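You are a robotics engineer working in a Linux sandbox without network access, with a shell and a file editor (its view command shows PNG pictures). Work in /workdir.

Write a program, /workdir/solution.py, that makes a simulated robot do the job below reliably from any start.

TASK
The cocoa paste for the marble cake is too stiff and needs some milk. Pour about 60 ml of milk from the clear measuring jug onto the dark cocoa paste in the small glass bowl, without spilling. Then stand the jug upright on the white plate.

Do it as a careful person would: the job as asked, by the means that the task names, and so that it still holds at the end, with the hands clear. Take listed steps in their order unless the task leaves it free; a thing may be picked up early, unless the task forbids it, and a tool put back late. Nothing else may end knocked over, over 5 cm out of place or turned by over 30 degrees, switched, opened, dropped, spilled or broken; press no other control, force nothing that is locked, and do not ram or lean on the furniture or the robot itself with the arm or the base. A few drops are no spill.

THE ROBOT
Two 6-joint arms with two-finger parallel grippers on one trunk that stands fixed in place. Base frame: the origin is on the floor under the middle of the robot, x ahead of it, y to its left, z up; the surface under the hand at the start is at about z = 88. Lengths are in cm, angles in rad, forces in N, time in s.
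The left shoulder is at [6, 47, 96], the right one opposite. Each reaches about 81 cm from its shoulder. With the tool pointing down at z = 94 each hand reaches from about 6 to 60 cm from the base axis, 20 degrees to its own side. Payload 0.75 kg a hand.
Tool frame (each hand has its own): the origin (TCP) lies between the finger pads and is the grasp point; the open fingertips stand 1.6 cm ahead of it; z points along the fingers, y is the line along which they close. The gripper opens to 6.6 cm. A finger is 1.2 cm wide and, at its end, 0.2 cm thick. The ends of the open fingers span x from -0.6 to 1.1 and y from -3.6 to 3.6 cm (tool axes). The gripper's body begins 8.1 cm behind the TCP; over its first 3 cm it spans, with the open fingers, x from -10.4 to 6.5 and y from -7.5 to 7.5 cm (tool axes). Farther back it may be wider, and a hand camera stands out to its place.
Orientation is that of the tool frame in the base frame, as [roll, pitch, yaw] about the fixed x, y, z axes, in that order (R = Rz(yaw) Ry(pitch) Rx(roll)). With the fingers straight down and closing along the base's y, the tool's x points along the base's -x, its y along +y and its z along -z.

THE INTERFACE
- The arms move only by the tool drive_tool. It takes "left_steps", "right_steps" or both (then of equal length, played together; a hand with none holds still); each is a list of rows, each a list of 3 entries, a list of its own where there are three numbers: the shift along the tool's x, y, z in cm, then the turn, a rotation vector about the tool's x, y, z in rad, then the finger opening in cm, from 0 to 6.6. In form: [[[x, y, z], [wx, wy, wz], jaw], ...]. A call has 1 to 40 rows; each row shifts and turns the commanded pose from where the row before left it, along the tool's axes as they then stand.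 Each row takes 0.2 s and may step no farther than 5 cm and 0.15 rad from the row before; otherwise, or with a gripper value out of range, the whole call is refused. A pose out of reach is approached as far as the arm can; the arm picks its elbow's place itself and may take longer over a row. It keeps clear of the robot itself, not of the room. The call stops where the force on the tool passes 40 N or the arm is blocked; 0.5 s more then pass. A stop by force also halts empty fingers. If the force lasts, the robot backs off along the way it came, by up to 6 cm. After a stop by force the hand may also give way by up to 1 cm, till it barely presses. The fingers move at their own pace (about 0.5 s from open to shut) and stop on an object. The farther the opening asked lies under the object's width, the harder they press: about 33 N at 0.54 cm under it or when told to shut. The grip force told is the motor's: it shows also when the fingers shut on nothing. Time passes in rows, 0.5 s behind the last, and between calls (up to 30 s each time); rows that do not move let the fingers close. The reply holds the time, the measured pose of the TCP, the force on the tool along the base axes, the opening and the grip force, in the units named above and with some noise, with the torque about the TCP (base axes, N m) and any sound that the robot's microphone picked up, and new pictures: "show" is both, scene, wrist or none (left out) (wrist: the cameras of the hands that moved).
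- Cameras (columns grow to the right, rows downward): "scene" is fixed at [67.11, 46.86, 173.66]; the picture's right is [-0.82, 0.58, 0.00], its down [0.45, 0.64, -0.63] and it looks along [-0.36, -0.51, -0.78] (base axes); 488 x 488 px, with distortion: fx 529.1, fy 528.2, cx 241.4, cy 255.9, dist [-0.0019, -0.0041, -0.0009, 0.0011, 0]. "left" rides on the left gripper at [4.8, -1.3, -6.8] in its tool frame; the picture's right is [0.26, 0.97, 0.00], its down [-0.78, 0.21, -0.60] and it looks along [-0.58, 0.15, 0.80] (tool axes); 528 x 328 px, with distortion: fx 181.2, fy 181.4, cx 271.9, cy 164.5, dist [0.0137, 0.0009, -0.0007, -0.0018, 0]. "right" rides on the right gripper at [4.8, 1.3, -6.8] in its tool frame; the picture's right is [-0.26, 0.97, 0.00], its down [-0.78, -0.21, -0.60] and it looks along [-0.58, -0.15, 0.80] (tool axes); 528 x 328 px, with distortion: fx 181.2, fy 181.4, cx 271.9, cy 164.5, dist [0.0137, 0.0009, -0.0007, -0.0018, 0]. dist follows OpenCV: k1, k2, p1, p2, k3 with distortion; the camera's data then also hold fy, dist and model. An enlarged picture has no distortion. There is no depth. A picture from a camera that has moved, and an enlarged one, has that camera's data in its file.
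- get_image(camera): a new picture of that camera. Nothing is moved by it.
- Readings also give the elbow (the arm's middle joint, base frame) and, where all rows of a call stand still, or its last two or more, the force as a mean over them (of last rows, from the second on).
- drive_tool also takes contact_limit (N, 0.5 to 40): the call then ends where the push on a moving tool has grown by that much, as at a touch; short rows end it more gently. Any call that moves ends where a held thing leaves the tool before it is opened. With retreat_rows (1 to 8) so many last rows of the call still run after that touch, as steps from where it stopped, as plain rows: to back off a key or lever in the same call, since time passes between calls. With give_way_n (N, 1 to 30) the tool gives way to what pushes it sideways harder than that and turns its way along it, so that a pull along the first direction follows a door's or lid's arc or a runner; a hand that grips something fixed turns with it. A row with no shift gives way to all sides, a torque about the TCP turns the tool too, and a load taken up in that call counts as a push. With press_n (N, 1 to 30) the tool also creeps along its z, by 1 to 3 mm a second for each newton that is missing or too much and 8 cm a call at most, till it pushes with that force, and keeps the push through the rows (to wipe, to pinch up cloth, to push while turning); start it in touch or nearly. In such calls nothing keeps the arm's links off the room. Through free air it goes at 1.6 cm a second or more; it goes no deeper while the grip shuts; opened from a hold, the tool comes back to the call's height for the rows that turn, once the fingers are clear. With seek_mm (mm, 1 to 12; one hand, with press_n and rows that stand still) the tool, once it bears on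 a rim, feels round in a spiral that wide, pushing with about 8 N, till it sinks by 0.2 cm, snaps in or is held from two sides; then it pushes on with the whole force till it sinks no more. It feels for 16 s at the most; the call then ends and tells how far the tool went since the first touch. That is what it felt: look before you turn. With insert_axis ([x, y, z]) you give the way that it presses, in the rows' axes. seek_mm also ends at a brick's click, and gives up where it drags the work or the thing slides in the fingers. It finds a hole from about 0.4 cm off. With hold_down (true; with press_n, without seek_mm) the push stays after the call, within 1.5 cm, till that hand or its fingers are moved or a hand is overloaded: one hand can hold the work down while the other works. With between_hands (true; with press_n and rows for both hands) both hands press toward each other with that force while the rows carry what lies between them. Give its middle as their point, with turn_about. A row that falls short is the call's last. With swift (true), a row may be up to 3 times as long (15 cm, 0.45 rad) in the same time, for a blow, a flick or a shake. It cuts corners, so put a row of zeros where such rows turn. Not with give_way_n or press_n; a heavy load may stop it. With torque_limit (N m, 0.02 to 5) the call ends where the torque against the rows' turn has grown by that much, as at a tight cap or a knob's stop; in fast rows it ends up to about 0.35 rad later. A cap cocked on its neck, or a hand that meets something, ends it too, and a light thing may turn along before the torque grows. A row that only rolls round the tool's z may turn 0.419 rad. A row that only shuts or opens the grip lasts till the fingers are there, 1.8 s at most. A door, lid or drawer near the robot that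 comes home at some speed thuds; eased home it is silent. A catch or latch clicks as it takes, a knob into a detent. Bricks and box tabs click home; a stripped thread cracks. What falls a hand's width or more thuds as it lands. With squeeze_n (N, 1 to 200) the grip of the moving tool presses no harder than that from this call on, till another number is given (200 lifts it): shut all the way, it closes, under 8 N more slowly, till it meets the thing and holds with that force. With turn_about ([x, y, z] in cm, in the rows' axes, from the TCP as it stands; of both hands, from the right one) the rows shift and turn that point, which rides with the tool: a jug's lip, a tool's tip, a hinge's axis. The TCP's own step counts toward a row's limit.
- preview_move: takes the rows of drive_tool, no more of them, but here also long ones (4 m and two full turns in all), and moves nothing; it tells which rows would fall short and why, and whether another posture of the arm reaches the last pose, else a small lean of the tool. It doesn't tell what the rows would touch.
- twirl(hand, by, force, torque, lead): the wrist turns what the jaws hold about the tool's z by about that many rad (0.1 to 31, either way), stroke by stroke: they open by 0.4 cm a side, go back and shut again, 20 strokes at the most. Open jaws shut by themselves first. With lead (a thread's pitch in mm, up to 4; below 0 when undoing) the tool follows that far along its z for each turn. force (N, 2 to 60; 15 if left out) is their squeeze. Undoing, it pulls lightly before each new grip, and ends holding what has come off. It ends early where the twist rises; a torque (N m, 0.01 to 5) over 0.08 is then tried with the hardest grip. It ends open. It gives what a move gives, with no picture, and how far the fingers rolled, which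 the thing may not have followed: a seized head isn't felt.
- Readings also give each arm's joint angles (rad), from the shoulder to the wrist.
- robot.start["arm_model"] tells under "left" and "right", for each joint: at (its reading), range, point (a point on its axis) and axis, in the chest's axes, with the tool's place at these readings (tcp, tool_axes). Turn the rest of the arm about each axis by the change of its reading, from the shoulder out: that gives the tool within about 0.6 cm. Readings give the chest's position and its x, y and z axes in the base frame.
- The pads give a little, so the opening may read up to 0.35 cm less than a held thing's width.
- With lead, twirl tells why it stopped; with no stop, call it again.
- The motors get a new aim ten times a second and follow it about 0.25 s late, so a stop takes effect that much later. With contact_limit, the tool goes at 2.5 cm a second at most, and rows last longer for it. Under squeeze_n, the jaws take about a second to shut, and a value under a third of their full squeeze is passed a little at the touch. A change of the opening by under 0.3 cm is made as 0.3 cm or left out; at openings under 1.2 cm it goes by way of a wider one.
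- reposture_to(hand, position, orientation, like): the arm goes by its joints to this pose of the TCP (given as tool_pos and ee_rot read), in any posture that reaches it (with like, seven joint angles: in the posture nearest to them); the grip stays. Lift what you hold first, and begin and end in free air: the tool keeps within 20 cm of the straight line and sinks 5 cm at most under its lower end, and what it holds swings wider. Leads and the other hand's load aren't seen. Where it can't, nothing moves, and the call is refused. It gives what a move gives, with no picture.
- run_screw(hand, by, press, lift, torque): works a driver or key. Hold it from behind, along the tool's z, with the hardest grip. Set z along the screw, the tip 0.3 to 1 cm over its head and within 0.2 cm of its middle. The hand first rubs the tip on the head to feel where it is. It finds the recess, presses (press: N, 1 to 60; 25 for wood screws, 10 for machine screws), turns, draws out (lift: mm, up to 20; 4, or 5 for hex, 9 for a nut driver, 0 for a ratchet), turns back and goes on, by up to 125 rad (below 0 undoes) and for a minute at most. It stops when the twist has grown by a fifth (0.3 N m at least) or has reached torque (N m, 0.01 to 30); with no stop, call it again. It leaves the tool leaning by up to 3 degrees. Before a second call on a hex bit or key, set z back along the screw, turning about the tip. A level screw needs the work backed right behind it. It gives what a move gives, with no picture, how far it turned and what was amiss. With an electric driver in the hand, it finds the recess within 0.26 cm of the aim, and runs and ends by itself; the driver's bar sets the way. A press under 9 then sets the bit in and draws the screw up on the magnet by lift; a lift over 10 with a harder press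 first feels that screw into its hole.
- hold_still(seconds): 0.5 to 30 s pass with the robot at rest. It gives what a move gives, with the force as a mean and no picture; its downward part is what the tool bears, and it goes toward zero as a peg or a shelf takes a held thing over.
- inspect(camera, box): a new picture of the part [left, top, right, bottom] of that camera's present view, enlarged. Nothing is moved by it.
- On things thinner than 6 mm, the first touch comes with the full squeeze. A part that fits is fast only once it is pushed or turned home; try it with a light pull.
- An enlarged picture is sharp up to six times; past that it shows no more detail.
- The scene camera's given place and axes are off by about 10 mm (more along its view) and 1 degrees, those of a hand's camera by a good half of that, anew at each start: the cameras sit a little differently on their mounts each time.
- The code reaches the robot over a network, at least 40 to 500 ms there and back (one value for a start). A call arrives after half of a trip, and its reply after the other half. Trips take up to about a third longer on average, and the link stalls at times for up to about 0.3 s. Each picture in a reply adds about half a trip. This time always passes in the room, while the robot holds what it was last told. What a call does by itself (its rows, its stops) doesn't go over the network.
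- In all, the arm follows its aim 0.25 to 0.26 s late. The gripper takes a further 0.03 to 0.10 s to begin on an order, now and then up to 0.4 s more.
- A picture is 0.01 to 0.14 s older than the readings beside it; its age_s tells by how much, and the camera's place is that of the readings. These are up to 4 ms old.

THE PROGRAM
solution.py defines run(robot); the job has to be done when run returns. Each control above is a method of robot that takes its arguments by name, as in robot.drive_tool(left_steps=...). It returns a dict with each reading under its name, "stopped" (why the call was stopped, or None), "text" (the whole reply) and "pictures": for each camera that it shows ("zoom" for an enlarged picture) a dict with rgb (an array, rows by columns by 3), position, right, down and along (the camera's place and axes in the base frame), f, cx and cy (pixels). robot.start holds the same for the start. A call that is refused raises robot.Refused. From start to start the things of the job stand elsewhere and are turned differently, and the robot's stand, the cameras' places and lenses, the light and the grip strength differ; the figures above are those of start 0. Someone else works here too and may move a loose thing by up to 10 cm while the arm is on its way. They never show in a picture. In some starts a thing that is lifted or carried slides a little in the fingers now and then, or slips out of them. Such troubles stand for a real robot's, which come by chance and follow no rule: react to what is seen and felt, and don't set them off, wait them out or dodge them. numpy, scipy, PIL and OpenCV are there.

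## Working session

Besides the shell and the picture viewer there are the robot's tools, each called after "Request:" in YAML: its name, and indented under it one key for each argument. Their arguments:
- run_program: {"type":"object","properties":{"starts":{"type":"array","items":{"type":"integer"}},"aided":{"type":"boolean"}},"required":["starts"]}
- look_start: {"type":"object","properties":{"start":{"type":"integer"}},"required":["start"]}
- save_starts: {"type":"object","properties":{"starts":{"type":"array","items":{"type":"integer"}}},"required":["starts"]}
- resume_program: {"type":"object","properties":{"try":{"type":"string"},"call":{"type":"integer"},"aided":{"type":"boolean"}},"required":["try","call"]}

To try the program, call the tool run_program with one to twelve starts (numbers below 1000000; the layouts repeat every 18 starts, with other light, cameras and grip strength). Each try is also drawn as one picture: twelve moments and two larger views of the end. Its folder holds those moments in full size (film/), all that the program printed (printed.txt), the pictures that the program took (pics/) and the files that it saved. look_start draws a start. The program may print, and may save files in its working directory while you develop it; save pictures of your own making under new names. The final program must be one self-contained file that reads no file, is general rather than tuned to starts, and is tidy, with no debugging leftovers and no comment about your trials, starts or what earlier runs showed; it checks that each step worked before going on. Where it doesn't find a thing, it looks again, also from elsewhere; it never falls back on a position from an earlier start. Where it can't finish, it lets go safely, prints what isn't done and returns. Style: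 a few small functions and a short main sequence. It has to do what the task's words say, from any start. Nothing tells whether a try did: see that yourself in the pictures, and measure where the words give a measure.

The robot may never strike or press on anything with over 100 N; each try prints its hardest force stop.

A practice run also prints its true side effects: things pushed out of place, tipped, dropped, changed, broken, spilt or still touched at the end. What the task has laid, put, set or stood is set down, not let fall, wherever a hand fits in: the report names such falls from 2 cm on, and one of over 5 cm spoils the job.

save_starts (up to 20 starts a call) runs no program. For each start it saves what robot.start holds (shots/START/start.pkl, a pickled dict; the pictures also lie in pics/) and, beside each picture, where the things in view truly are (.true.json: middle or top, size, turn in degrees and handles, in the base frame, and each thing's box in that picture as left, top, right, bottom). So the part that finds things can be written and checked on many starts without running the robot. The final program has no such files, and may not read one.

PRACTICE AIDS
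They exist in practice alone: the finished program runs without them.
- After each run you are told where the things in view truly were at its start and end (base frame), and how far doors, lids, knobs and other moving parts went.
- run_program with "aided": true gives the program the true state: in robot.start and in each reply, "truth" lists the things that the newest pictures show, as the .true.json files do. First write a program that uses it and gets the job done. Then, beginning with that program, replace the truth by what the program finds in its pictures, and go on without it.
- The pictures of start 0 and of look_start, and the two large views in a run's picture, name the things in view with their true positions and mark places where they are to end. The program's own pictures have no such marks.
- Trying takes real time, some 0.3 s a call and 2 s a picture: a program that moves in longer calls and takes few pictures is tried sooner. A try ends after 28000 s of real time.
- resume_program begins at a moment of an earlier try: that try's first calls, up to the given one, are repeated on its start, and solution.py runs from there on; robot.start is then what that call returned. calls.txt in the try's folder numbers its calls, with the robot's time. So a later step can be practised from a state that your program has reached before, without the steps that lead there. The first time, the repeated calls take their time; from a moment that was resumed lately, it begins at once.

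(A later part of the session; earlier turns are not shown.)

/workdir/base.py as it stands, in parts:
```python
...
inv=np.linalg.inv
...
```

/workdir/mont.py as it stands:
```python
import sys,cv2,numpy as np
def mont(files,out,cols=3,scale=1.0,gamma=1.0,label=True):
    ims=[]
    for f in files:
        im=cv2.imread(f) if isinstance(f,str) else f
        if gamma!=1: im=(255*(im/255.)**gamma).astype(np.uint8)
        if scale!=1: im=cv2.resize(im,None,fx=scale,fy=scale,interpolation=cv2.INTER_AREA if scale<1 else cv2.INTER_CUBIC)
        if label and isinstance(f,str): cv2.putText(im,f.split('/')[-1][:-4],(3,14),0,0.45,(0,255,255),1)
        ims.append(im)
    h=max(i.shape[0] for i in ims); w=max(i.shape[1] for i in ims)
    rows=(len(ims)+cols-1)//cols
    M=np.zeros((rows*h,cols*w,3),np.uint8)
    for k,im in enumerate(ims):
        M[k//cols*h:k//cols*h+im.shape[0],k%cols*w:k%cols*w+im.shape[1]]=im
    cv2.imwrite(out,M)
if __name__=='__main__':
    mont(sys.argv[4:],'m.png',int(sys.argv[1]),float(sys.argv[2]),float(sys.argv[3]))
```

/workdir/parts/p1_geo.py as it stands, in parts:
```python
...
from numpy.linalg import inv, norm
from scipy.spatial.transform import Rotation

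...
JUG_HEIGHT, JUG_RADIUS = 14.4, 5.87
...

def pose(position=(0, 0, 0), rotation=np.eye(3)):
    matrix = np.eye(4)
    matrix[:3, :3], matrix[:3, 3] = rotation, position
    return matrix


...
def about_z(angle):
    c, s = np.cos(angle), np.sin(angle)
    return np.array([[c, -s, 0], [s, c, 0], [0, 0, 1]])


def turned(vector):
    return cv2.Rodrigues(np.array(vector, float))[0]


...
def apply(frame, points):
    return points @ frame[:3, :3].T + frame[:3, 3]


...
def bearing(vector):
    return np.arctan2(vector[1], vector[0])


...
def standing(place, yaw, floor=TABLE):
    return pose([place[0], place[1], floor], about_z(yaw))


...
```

View /workdir/m.png

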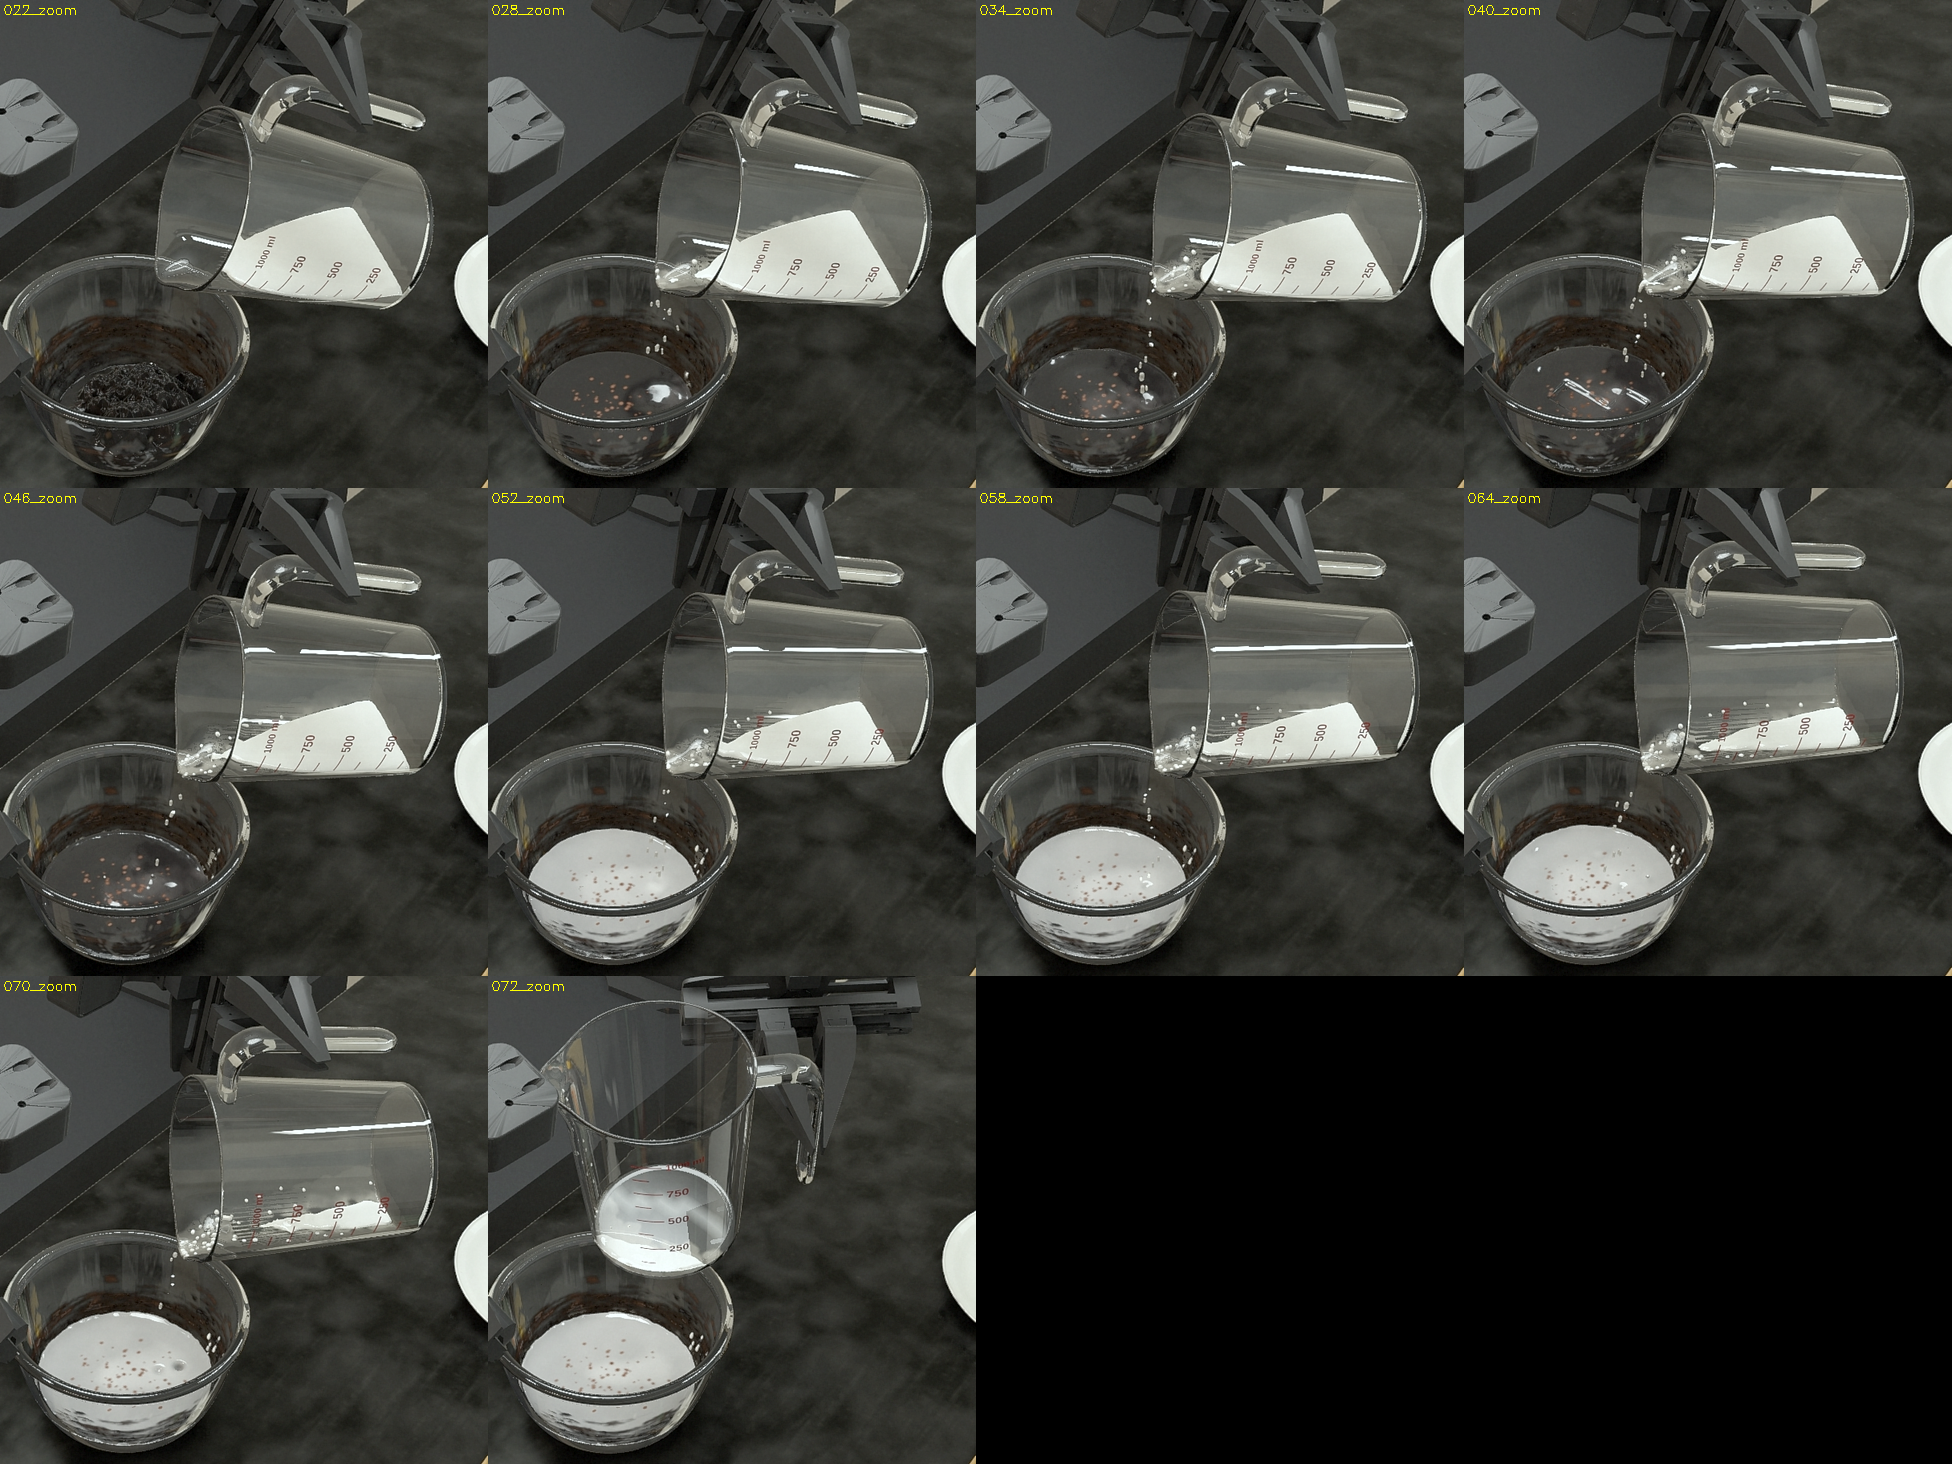

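```bash
cd /workdir && python3 mont.py 2 1.7 0.7 runs/009_start5/pics/{003,007,012,016,018,020}_zoom.png; ls runs/007_start14/pics runs/007_start9/pics
```

```text
runs/007_start14/pics:
000_left.json
000_left.png
000_right.json
000_right.png
000_scene.json
000_scene.png
003_left.json
003_left.png
009_left.json
009_left.png
009_scene.json
009_scene.png
011_left.json
011_left.png
011_scene.json
011_scene.png
012_zoom.json
012_zoom.png
013_scene.json
013_scene.png
014_scene.json
014_scene.png
015_scene.json
015_scene.png
016_scene.json
016_scene.png
017_scene.json
017_scene.png
018_scene.json
018_scene.png
020_scene.json
020_scene.png
023_left.json
023_left.png
030_left.json
030_left.png
030_scene.json
030_scene.png
032_left.json
032_left.png
032_scene.json
032_scene.png
033_zoom.json
033_zoom.png
034_scene.json
034_scene.png
035_scene.json
035_scene.png
036_scene.json
036_scene.png
037_scene.json
037_scene.png
038_scene.json
038_scene.png
039_scene.json
039_scene.png
041_scene.json
041_scene.png
044_left.json
044_left.png
051_left.json
051_left.png
051_scene.json
051_scene.png
053_left.json
053_left.png
053_scene.json
053_scene.png
054_zoom.json
054_zoom.png
055_scene.json
055_scene.png
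056_scene.json
056_scene.png
057_scene.json
057_scene.png
058_scene.json
058_scene.png
059_scene.json
059_scene.png
060_scene.json
060_scene.png
062_scene.json
062_scene.png

runs/007_start9/pics:
000_left.json
000_left.png
000_right.json
000_right.png
000_scene.json
000_scene.png
003_left.json
003_left.png
009_left.json
009_left.png
009_scene.json
009_scene.png
011_left.json
011_left.png
011_scene.json
011_scene.png
012_zoom.json
012_zoom.png
013_scene.json
013_scene.png
014_scene.json
014_scene.png
015_scene.json
015_scene.png
016_scene.json
016_scene.png
018_scene.json
018_scene.png
022_left.json
022_left.png
028_left.json
028_left.png
028_scene.json
028_scene.png
030_left.json
030_left.png
030_scene.json
030_scene.png
031_zoom.json
031_zoom.png
032_scene.json
032_scene.png
033_scene.json
033_scene.png
035_scene.json
035_scene.png
038_left.json
038_left.png
045_left.json
045_left.png
045_scene.json
045_scene.png
047_left.json
047_left.png
047_scene.json
047_scene.png
048_zoom.json
048_zoom.png
049_scene.json
049_scene.png
050_scene.json
050_scene.png
052_scene.json
052_scene.png
055_left.json
055_left.png
062_left.json
062_left.png
062_scene.json
062_scene.png
064_left.json
064_left.png
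064_scene.json
064_scene.png
065_zoom.json
065_zoom.png
066_scene.json
066_scene.png
067_scene.json
067_scene.png
069_scene.json
069_scene.png
```

View /workdir/m.png

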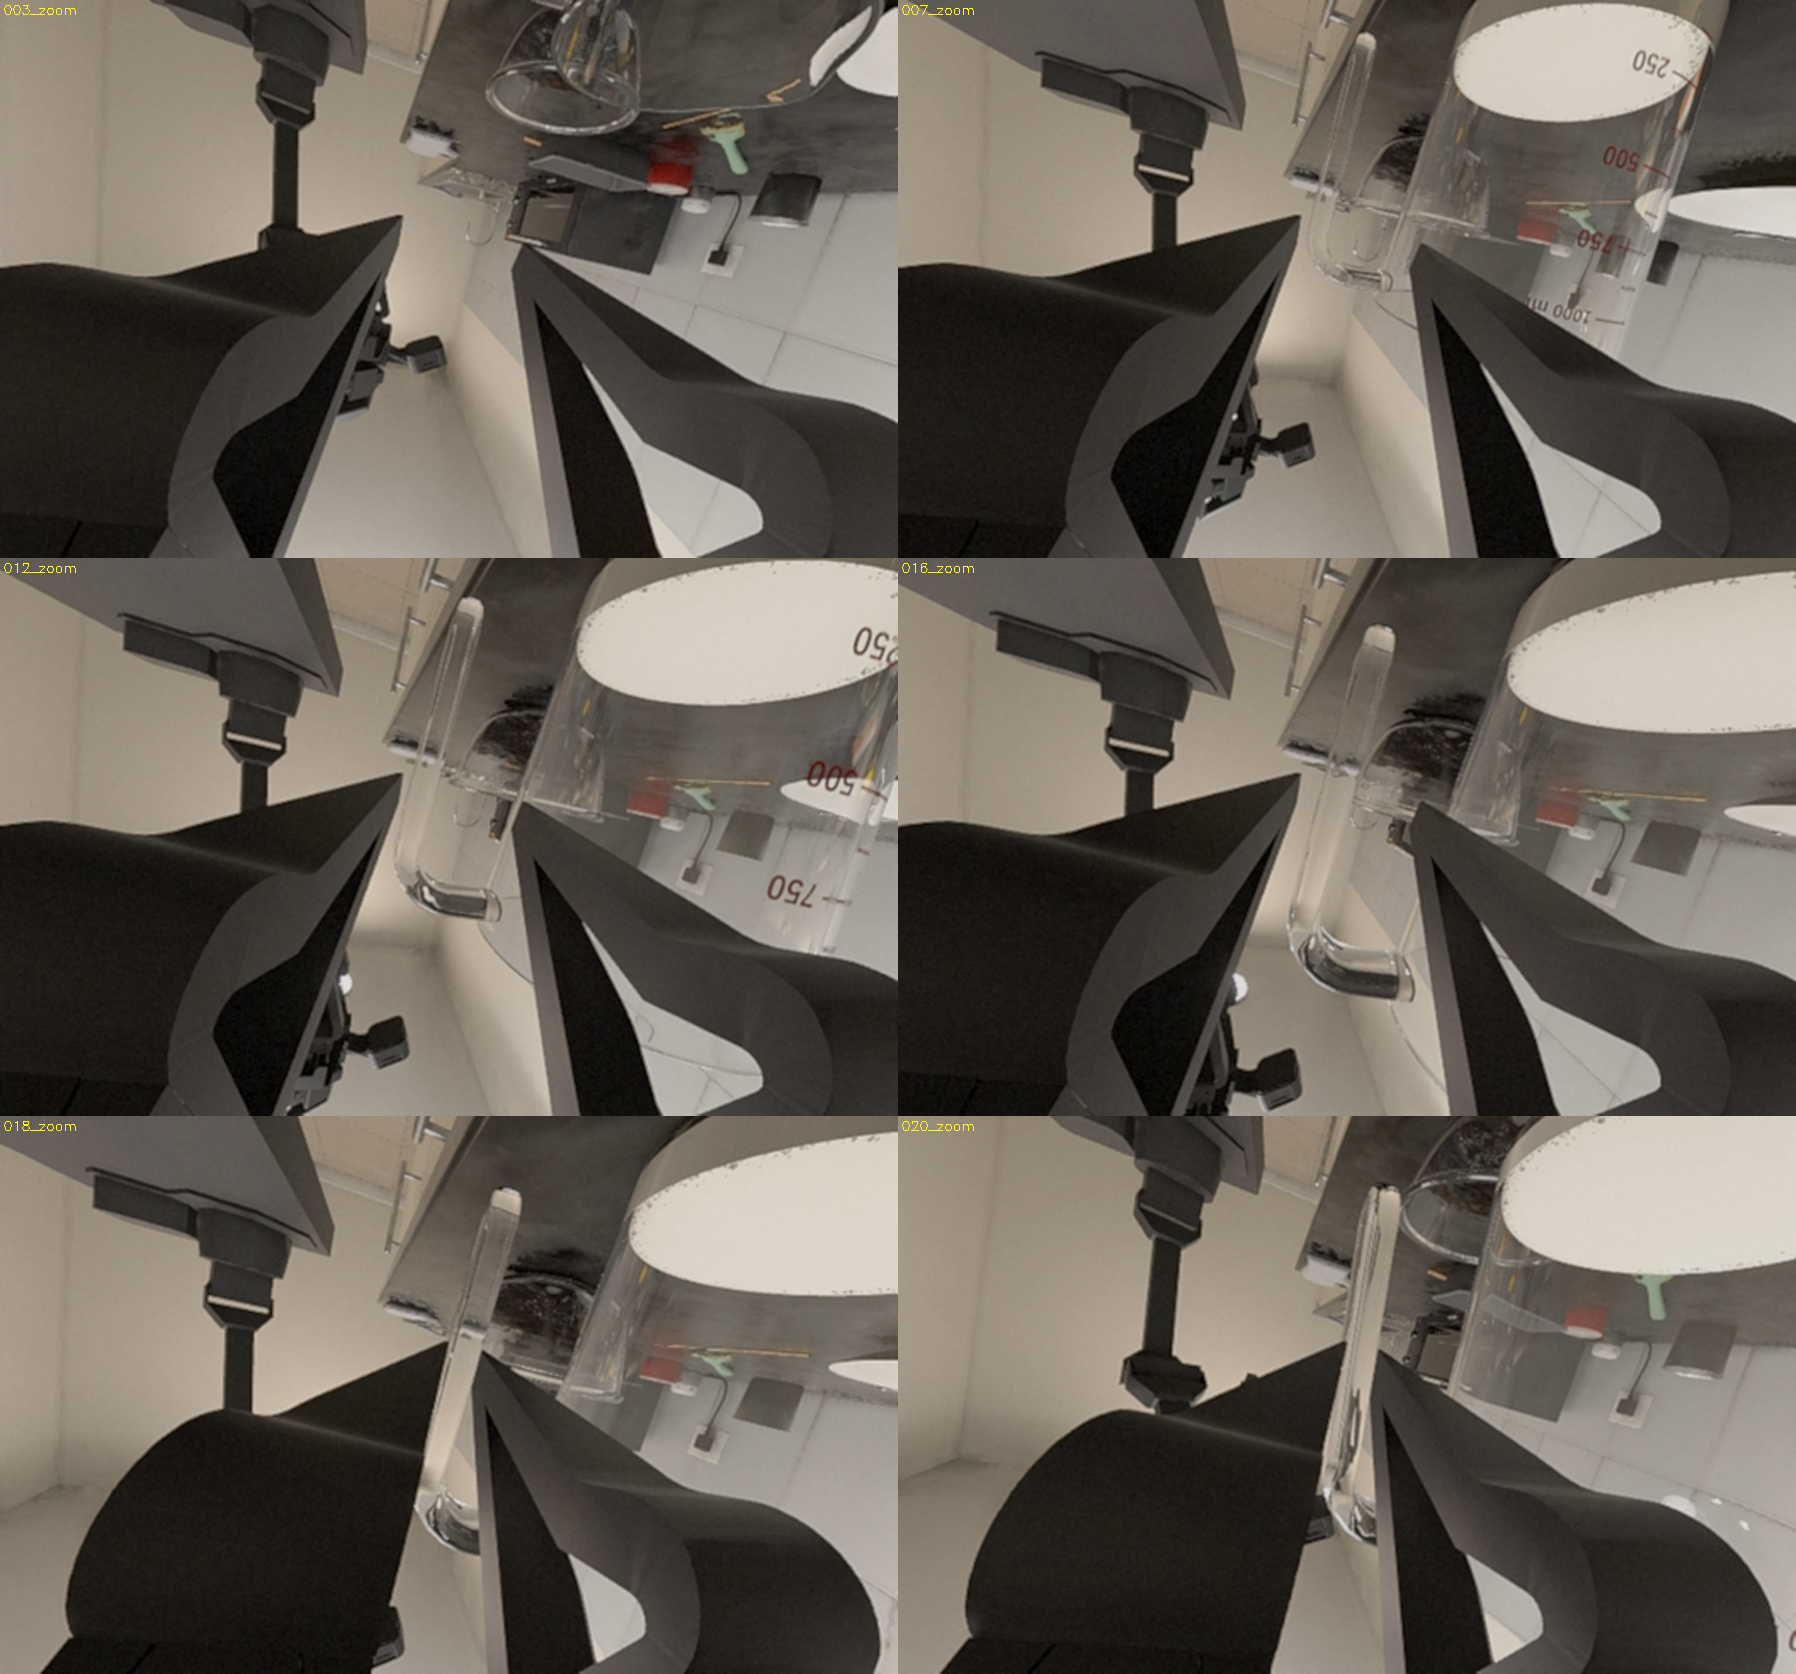

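```bash
cd /workdir
cat > parts/p3_vision.py <<'EOF'
# ---------------------------------------------------------------- fitting outlines to pictures

GLASS, WHITE = 0, 1
RANDOM = np.random.default_rng(0)


def slope(image):
    smooth = cv2.GaussianBlur(image.astype(np.float32), (0, 0), 0.7)
    return cv2.Sobel(smooth, -1, 1, 0, scale=1 / 8) + 1j * cv2.Sobel(smooth, -1, 0, 1, scale=1 / 8)


def blurred(field, width):
    return cv2.GaussianBlur(field.real, (0, 0), width) + 1j * cv2.GaussianBlur(field.imag, (0, 0), width)


class View:
    """A picture without distortion and the edges in it. A pixel is the complex number column + 1j * row.

    An outline is a list of (curve, kind). A GLASS curve matches any faint line; a WHITE one matches an edge
    that has the brighter side on its left.
    """

    def __init__(self, picture):
        self.rgb, self.f, self.centre = picture["rgb"], picture["f"], picture["cx"] + 1j * picture["cy"]
        self.eye = np.array(picture["position"], float)
        self.axes = np.column_stack([picture["right"], picture["down"], picture["along"]])
        self.white = self.rgb.min(axis=2)
        faint, bold = slope(np.log(self.rgb.mean(axis=2) + 20)), slope((self.white / 255) ** 2)
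        self.edges = np.array([faint ** 2 / (abs(faint) ** 2 + 0.03 ** 2), bold / (abs(bold) + 0.04)])
        self.edges[:, [0, -1]] = self.edges[:, :, [0, -1]] = 0

    def pixels(self, points):
        local = (points - self.eye) @ self.axes
        return self.centre + self.f * (local[..., 0] + 1j * local[..., 1]) / np.maximum(local[..., 2], 1)

    def cells(self, pixels):
        rows, columns = self.white.shape
        return (pixels.imag + 0.5).clip(0, rows - 1).astype(int), (pixels.real + 0.5).clip(0, columns - 1).astype(int)

    def shows(self, pixels):
        rows, columns = self.white.shape
        return (pixels.real > 1) & (pixels.real < columns - 2) & (pixels.imag > 1) & (pixels.imag < rows - 2)

    def pieces(self, outline):
        """The outline's short pieces in the picture: their middles, normals, weights and kinds."""
        ends = [self.pixels(curve) for curve, _ in outline]
        steps = np.concatenate([np.diff(end) for end in ends]) + 1e-9
        kinds = np.concatenate([np.full(len(curve) - 1, kind) for curve, kind in outline])
        middles = np.concatenate([end[:-1] for end in ends]) + steps / 2
        return middles, -1j * steps / abs(steps), np.minimum(abs(steps), 8) * (1 + kinds), kinds

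    def matcher(self, blur):
        """A function that tells how well pieces with these middles, normals and kinds lie on edges, up to 1."""
        fields = np.array([blurred(field, blur) for field in self.edges])
        return lambda middles, normals, kinds: (fields[(kinds, *self.cells(middles))] / normals ** (2 - kinds)).real

    def profiles(self, middles, normals, kinds, offsets):
        """The same match, unblurred, at these offsets across each piece."""
        at = middles[:, None] + normals[:, None] * offsets
        both = [sum(cv2.remap(part, np.float32(at.real + side * normals.imag[:, None]),
                              np.float32(at.imag - side * normals.real[:, None]), cv2.INTER_LINEAR) * unit
                    for part, unit in ((field.real, 1), (field.imag, 1j)) for side in (-1, 1)) for field in self.edges]
        return (np.where(kinds[:, None] == GLASS, *both) / (2 * normals ** (2 - kinds))[:, None]).real.clip(0)

    def support(self, outline):
        """For each kind, the share of the outline that lies on an edge."""
        middles, normals, weights, kinds = self.pieces(outline)
        found = self.profiles(middles, normals, kinds, np.arange(-1.5, 2)).max(axis=1)
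        return [np.sum((found * weights)[kinds == k]) / max(np.sum(weights[kinds == k]), 1) for k in (GLASS, WHITE)]


def fit(view, model, size, blurs=(8, 4, 2)):
    """The numbers, each expected within about 1 of zero, for which the outline model(numbers) fits the view best."""
    def linear(x):
        middles, *rest = view.pieces(model(x))
        return middles, *rest, np.array([view.pieces(model(x + 0.02 * e))[0] - middles for e in np.eye(size)]) / 0.02

    x, scatter = np.zeros(size), np.eye(size)
    for blur in blurs:
        middles, normals, weights, kinds, moves = linear(x)
        match, centre = view.matcher(blur), x
        for _ in range(5):
            tries = RANDOM.multivariate_normal(x, scatter, 500)
            scores = blur * match(middles + (tries - centre) @ moves, normals, kinds) @ weights
            best = tries[np.argsort(8 * (tries ** 2).sum(axis=1) - scores)[:40]]
            x, scatter = best.mean(axis=0), 0.8 * np.atleast_2d(np.cov(best.T)) + 0.3 * scatter
    offsets = np.arange(-6, 6.1, 0.5)
    for width in (2.0, 1.4, 1.0):
        middles, normals, weights, kinds, moves = linear(x)
        across, centre = (moves / normals).real.T, x
        profiles = view.profiles(middles, normals, kinds, offsets) ** 2 + 1e-6
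        for _ in range(12):
            near = profiles * np.exp(-0.5 * ((offsets - (across @ (x - centre))[:, None]) / width) ** 2) + 1e-12
            trust = 0.1 * weights * near.sum(axis=1) / width ** 3
            aims = near @ offsets / near.sum(axis=1) + across @ centre
            x = np.linalg.solve(across.T * trust @ across + np.eye(size), across.T @ (trust * aims))
    return x


# ---------------------------------------------------------------- the things' outlines

MILK_FLOOR, MILK_RADIUS, FLARE = 0.4, 4.75, 0.066
WALL_RADIUS = 4.9
HANDLE = np.array([[5.9, 12.8], [7.0, 12.9], [8.0, 12.8], [8.9, 12.35], [9.45, 11.5], [9.6, 10.5], [9.3, 3.4]])
HANDLE_WIDE, HANDLE_THICK = 1.05, 0.5


def ring(radius, height, count=60):
    angles = np.linspace(0, 2 * np.pi, count + 1)
    return np.column_stack([radius * np.cos(angles), radius * np.sin(angles), np.full(count + 1, height)])


def evenly(curve, count):
    lengths = np.r_[0, np.cumsum(norm(np.diff(curve, axis=0), axis=1))]
    return np.column_stack([np.interp(np.linspace(0, lengths[-1], count), lengths, part) for part in curve.T])


def milk_surface(up, ml):
    """The edge of the milk's surface in the jug's frame, where up is the upward direction."""
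    heights = np.linspace(0, JUG_HEIGHT, 800)
    radii, lean = MILK_RADIUS + FLARE * heights, max(norm(up[:2]), 0.003)

    def surplus(level):
        wet = ((level - up[2] * heights) / lean / radii).clip(-1, 1)
        return np.mean(radii ** 2 * (np.arccos(-wet) + wet * np.sqrt(1 - wet ** 2))) * JUG_HEIGHT - max(ml, 3)

    foot, wall = ring(MILK_RADIUS, 0, 180), ring(FLARE, 1, 180)
    depth = (brentq(surplus, -7, 16, xtol=1e-5) - foot @ up)[:, None]
    climb = np.minimum(depth / np.maximum(wall @ up, 0.01)[:, None], JUG_HEIGHT)
    edge = foot + np.where(depth > 0, climb * wall, depth * up * [1, 1, 0] / lean ** 2)
    return evenly(edge, 71) + [0, 0, MILK_FLOOR]


def jug_glass(eye):
    """The rim, the foot, the wall's sides and the handle's sides as seen from the eye, all in the jug's frame."""
    from_spout = np.abs(np.linspace(-np.pi, np.pi, 81))
    curves = [ring(JUG_RADIUS + 1.2 * np.exp(-(from_spout / 0.313) ** 1.9), JUG_HEIGHT, 80), ring(WALL_RADIUS, 0.1, 36)]
    graze = np.arccos(np.clip((WALL_RADIUS + FLARE * eye[2]) / norm(eye[:2]), -1, 1))
    wall = np.linspace([WALL_RADIUS, 0, 0], [WALL_RADIUS + FLARE * 13, 0, 13], 22)
    spine = np.insert(evenly(HANDLE, 26), 1, 0, axis=1)
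    outward = np.cross(np.gradient(spine, axis=0), [0, 1, 0])
    wide, thick = np.array([0, HANDLE_WIDE, 0]), HANDLE_THICK * outward / norm(outward, axis=1)[:, None]
    a, b = (spine - eye) @ wide / HANDLE_WIDE ** 2, ((spine - eye) * thick).sum(axis=1) / HANDLE_THICK ** 2
    beside = (a[:, None] * thick - b[:, None] * wide) / np.hypot(a, b)[:, None]
    tip = [spine[-1] + np.cos(t) * beside[-1] - [0, 0, 0.5 * np.sin(t)] for t in np.linspace(0, np.pi, 7)]
    return curves + [wall @ about_z(bearing(eye) + side * graze).T for side in (1, -1)] + [
        spine + beside, spine - beside, np.array(tip)]


def jug_outline(view, jug, ml, up=(0, 0, 1)):
    glass = [(apply(jug, curve), GLASS) for curve in jug_glass(apply(inv(jug), view.eye))]
    return glass + [(apply(jug, milk_surface(up @ jug[:3, :3], ml)), WHITE)]
EOF
sed -i 's/^from scipy.spatial.transform import Rotation/from scipy.optimize import brentq\nfrom scipy.spatial.transform import Rotation/' parts/p1_geo.py
cat > dev.py <<'EOF'
import pickle,json,time,sys,glob,os
for _p in sorted(glob.glob('/workdir/parts/p*.py')): exec(compile(open(_p).read(),_p,'exec'))
from mont import mont
np.set_printoptions(precision=2,suppress=True,linewidth=200)
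deg=np.degrees
def load(path):
    d=json.load(open(path+'.json')); d['rgb']=cv2.imread(path+'.png')[:,:,::-1].copy()
    for k in ('position','right','down','along'): d[k]=np.array(d[k])
    return d
def overlay(view,outline,s=1.6,gamma=.7,text=''):
    im=cv2.resize((255*(view.rgb[:,:,::-1]/255)**gamma).astype(np.uint8),None,fx=s,fy=s,interpolation=cv2.INTER_CUBIC)
    for c,k in outline:
        for u in view.pixels(c):
            if abs(u)<3000: cv2.circle(im,(int(((u.real+.5)*s-.5)*16),int(((u.imag+.5)*s-.5)*16)),16,[(0,255,0),(255,0,255)][k],-1,cv2.LINE_AA,4)
    cv2.putText(im,text,(3,16),0,0.55,(0,255,255),1,cv2.LINE_AA)
    return im
def jug_true(t):
    y=rad(t['yaw']); return standing(np.array(t['centre'])-1.4*about_z(y)[:,0],y)
def zooms(): return [pickle.load(open(f'/workdir/data/z{i}.pkl','rb')) for i in range(18)]
EOF
cat > t3.py <<'EOF'
from dev import *
Z=zooms(); _,poses=pickle.load(open('data/fit1.pkl','rb')); out=[]; res=[]
for i,z in enumerate(Z):
    v=View(z['measuring jug']); J0=standing(poses[i],poses[i][3]); 
    ray=J0[:3,3]+[0,0,7]-v.eye; ray/=norm(ray)
    def st(x): return pose(x[:3]*0.7+ray*x[3]*3)@J0@pose([0,0,7],turned(x[4:7]*rad([1,1,4])))@pose([0,0,-7]),110+25*x[7]
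    t0=time.time(); x=fit(v,lambda x:jug_outline(v,*st(x)),8); J,ml=st(x); o=jug_outline(v,J,ml)
    print(i,x,'z %.2f ml %.0f'%(J[2,3],ml),np.array(v.support(o)),'%.2f'%(time.time()-t0)); res.append((J,ml))
    out.append(overlay(v,o,1.3,text=str(i)))
pickle.dump(res,open('data/fit2.pkl','wb'))
mont(out[:9],'m.png',3); mont(out[9:],'m1.png',3)
EOF
python3 t3.py
```

```text
0 [-0.02  0.24  0.01 -0.34  0.63 -0.39  0.28  0.52] z 88.93 ml 123 [0.77 0.61] 0.21
1 [-0.04  0.2  -0.02 -0.49  0.72  0.15  0.2   0.03] z 89.07 ml 111 [0.77 0.8 ] 0.20
2 [ 0.07  0.16  0.03 -0.5  -0.22  1.02  0.79 -0.17] z 89.22 ml 106 [0.82 0.74] 0.20
3 [-0.06 -0.1  -0.02 -0.12 -0.79 -1.27  0.21  1.19] z 88.24 ml 140 [0.78 0.81] 0.21
4 [ 0.05 -0.02  0.   -0.12 -0.49 -0.06  0.24  0.76] z 88.20 ml 129 [0.7  0.76] 0.20
5 [ 0.02 -0.08  0.01  0.05  0.9  -0.43  0.49  1.03] z 87.89 ml 136 [0.78 0.66] 0.20
6 [ 0.21 -0.15 -0.09  0.36  0.91 -0.14 -1.33 -0.54] z 87.17 ml 97 [0.71 0.74] 0.19
7 [ 0.02 -0.15 -0.    0.32 -0.39 -0.45  0.46  0.28] z 87.15 ml 117 [0.81 0.59] 0.20
8 [ 0.02  0.07 -0.02 -0.13 -0.76 -0.68  1.08  0.88] z 88.28 ml 132 [0.82 0.75] 0.20
9 [ 0.07  0.18  0.08  0.23  0.15  0.18  0.59 -0.28] z 87.63 ml 103 [0.71 0.8 ] 0.20
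10 [-0.13  0.06  0.04 -0.   -0.98  0.46 -0.28  1.36] z 88.03 ml 144 [0.67 0.75] 0.20
11 [ 0.13 -0.16 -0.02 -0.57  0.82  0.65  0.3   1.17] z 89.14 ml 139 [0.8  0.84] 0.20
12 [ 0.02 -0.09 -0.05 -0.09 -0.34  0.72  0.46 -0.86] z 88.17 ml 89 [0.71 0.71] 0.20
13 [-0.06  0.02  0.03 -0.15 -0.09  0.43  0.21  0.87] z 88.41 ml 132 [0.83 0.59] 0.20
14 [ 0.14 -0.6  -0.02 -1.63 -0.72 -0.02 -0.33  1.22] z 91.39 ml 141 [0.79 0.77] 0.20
15 [-0.15  0.42  0.03 -0.73 -0.15  1.4  -0.41  2.22] z 89.88 ml 166 [0.78 0.65] 0.19
16 [-0.17 -0.14  0.12  0.15 -0.26 -1.15 -0.26  1.69] z 87.73 ml 152 [0.75 0.59] 0.19
17 [-0.03  0.13  0.22 -1.01 -0.23  0.3   0.47  0.9 ] z 90.53 ml 132 [0.73 0.64] 0.19
```

View /workdir/m.png

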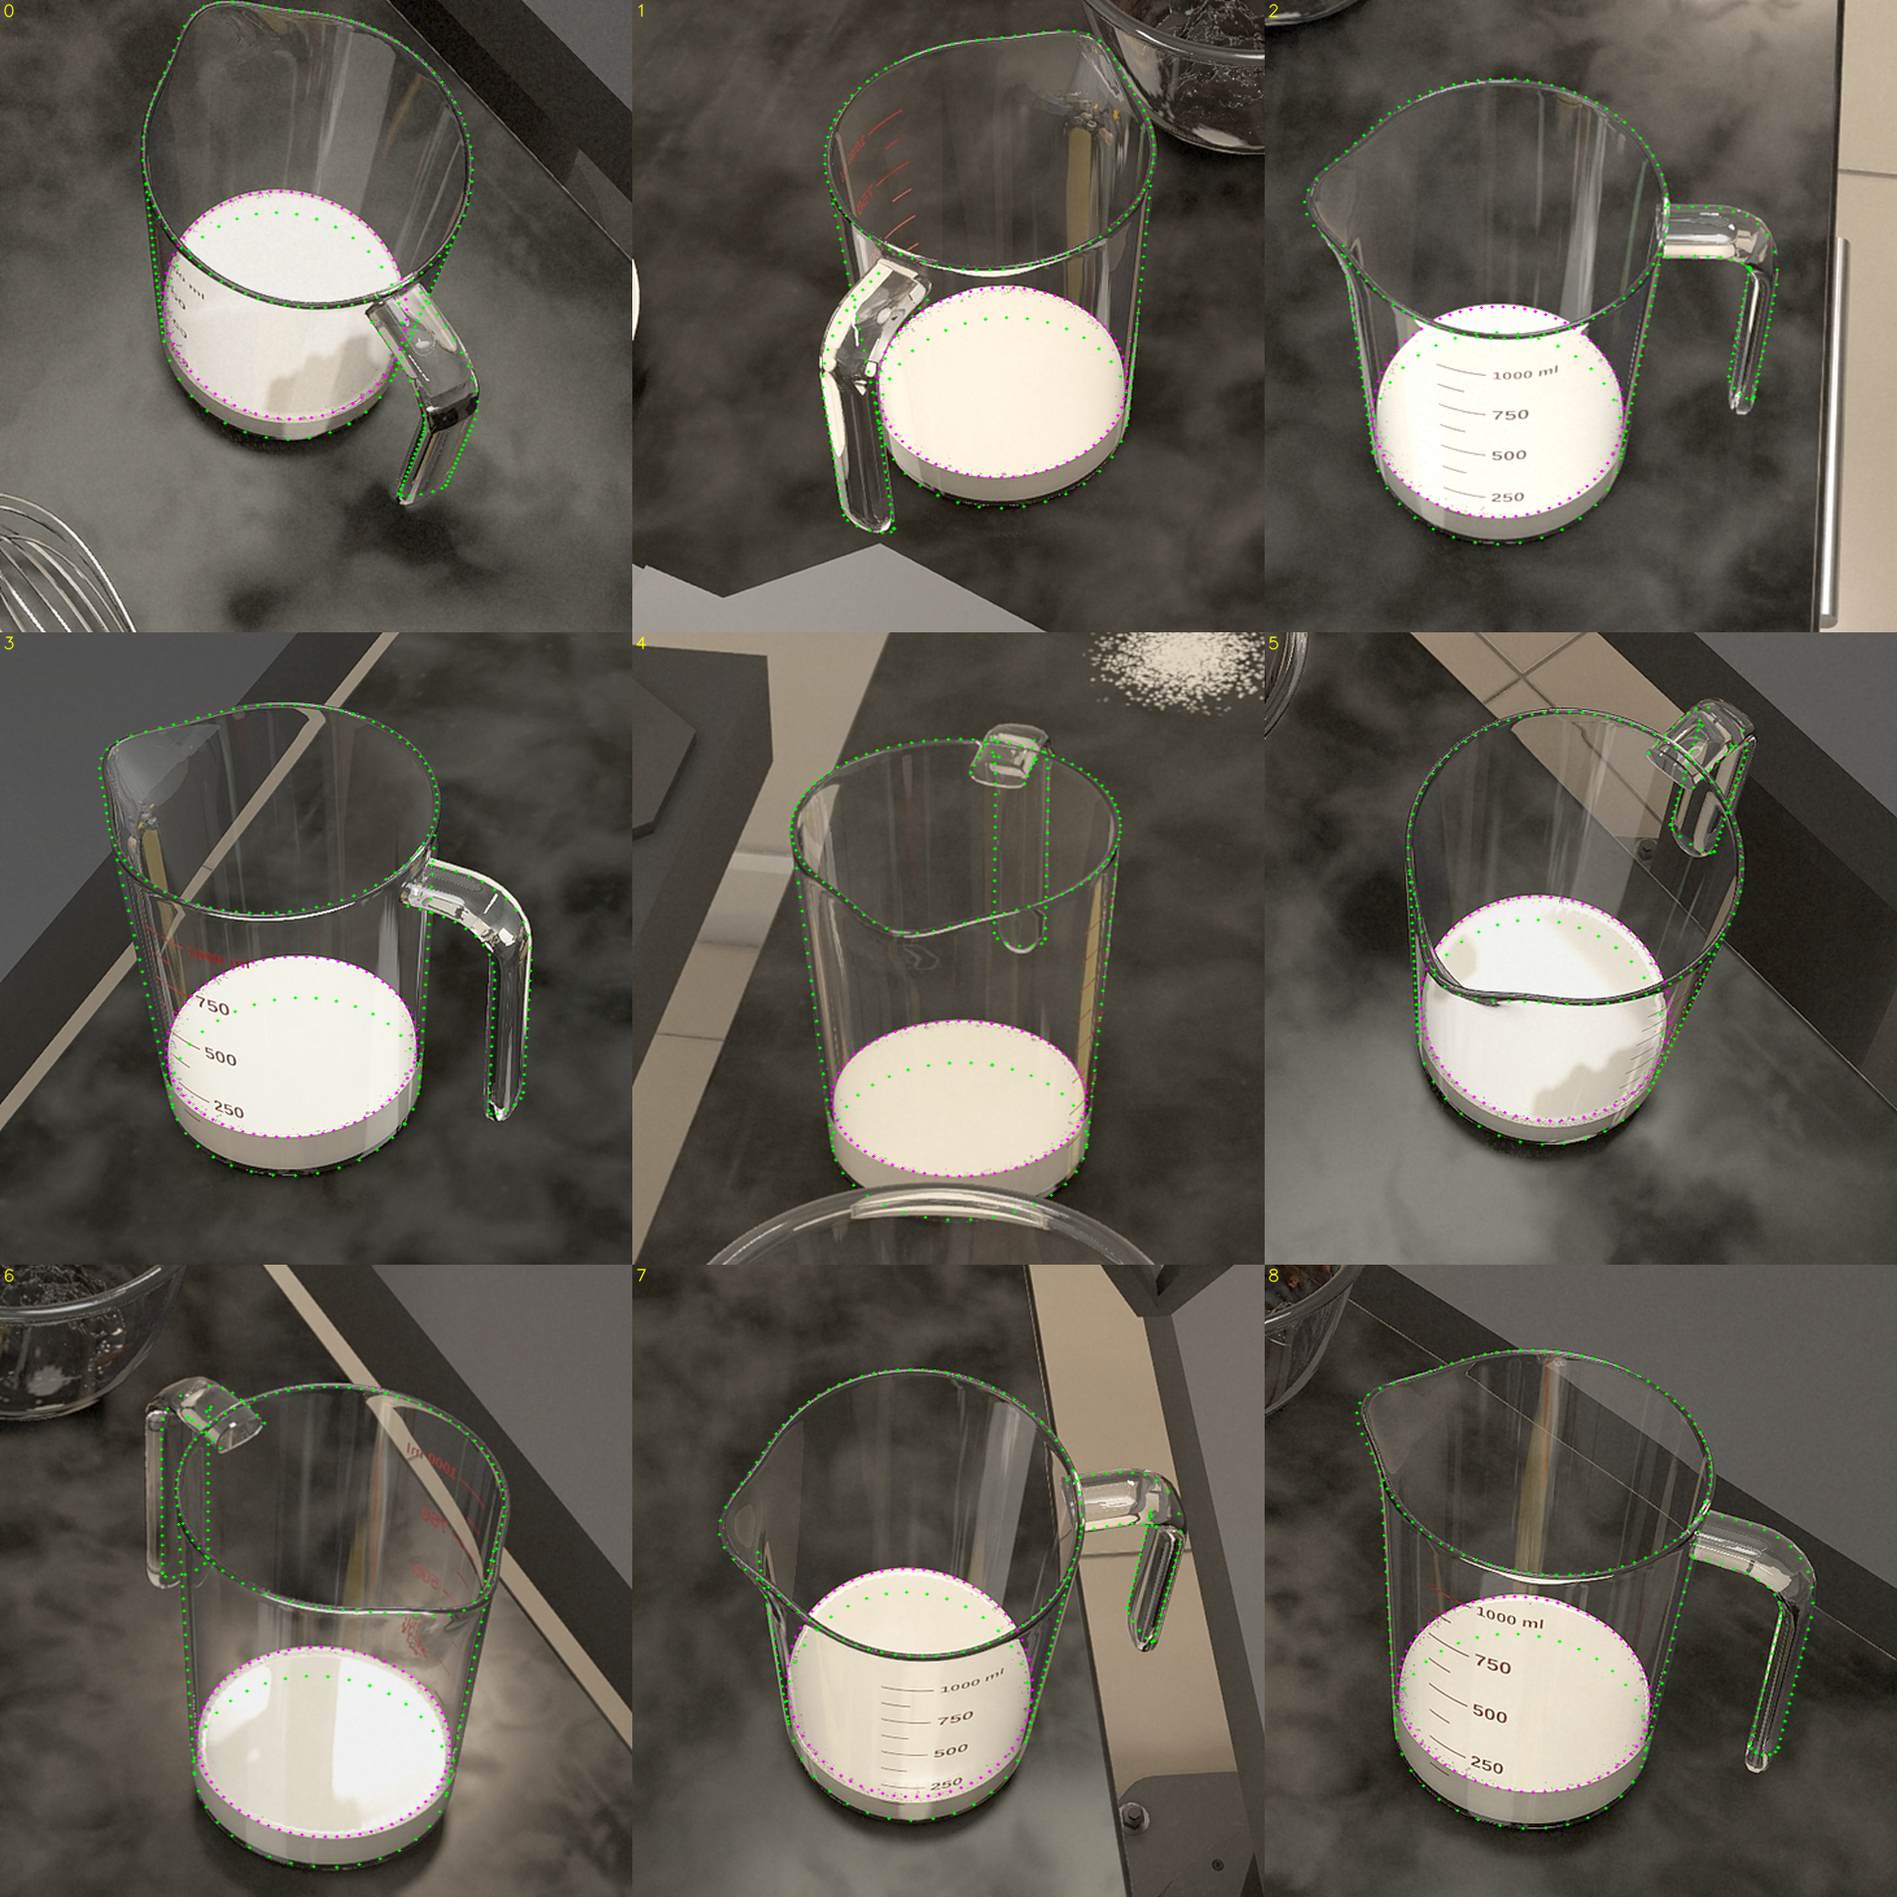

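```bash
cd /workdir && cat > t4.py <<'EOF'
from dev import *
Z=zooms(); res=pickle.load(open('data/fit2.pkl','rb')); out=[]
# rectify the jug's xz plane for views from the side
for i in range(18):
    v=View(Z[i]['measuring jug']); J=res[i][0]; e=apply(inv(J),v.eye); print(i,e, 'az %.0f el %.0f'%(deg(bearing(e)),deg(np.arctan2(e[2],norm(e[:2])))), v.f/norm(e))
for i in [3,8,2,11,14,1]:
    v=View(Z[i]['measuring jug']); J=res[i][0]
    c=v.pixels(apply(J,np.array([8.5,0,8.5]))); s=4; w=65; h=115
    M=np.array([[s,0,s*(w-c.real)],[0,s,s*(h-c.imag)]])
    im=cv2.warpAffine((255*(v.rgb[:,:,::-1]/255)**.7).astype(np.uint8),M,(2*w*s,2*h*s),flags=cv2.INTER_CUBIC)
    for cv_,k in jug_outline(v,J,res[i][1]):
        for u in v.pixels(cv_): cv2.circle(im,(int((u.real*s+M[0,2])*16),int((u.imag*s+M[1,2])*16)),24,[(0,255,0),(255,0,255)][k],-1,cv2.LINE_AA,4)
    out.append(im)
mont(out,'m.png',3)
EOF
python3 t4.py
```

```text
0 [ 29.27 -25.06  84.81] az -41 el 66 18.164852344741593
1 [57.5  38.21 81.51] az 34 el 50 19.46712922676382
2 [ -1.63 -64.29  94.14] az -91 el 56 19.30233615877272
3 [ 39.15 -59.71  72.66] az -57 el 46 19.42400927709602
4 [-89.04 -24.96  72.9 ] az -164 el 38 19.97257296534428
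5 [-38.36 -21.24  90.06] az -151 el 64 18.941933855983944
6 [-63.77  52.99  89.94] az 140 el 47 19.559721788424856
7 [ -9.62 -41.52  81.25] az -103 el 62 18.131925769065095
8 [ 15.67 -57.95  68.59] az -75 el 49 18.944497413041194
9 [-80.57 -33.63  73.61] az -157 el 40 19.60537665736125
10 [-53.1   31.91  63.47] az 149 el 46 18.723253004458112
11 [60.47 53.15 80.75] az 41 el 45 19.573671418911786
12 [-67.01 -29.87  85.07] az -156 el 49 20.054289588761463
13 [38.28 13.84 81.25] az 20 el 63 18.203692626588925
14 [-44.69  62.02  83.2 ] az 126 el 47 19.83079491049151
15 [-35.95  29.53  78.83] az 141 el 59 19.376571306700015
16 [-47.87  18.39  78.3 ] az 159 el 57 18.550109182498208
17 [39.67 28.15 69.34] az 35 el 55 19.202106849369315
```

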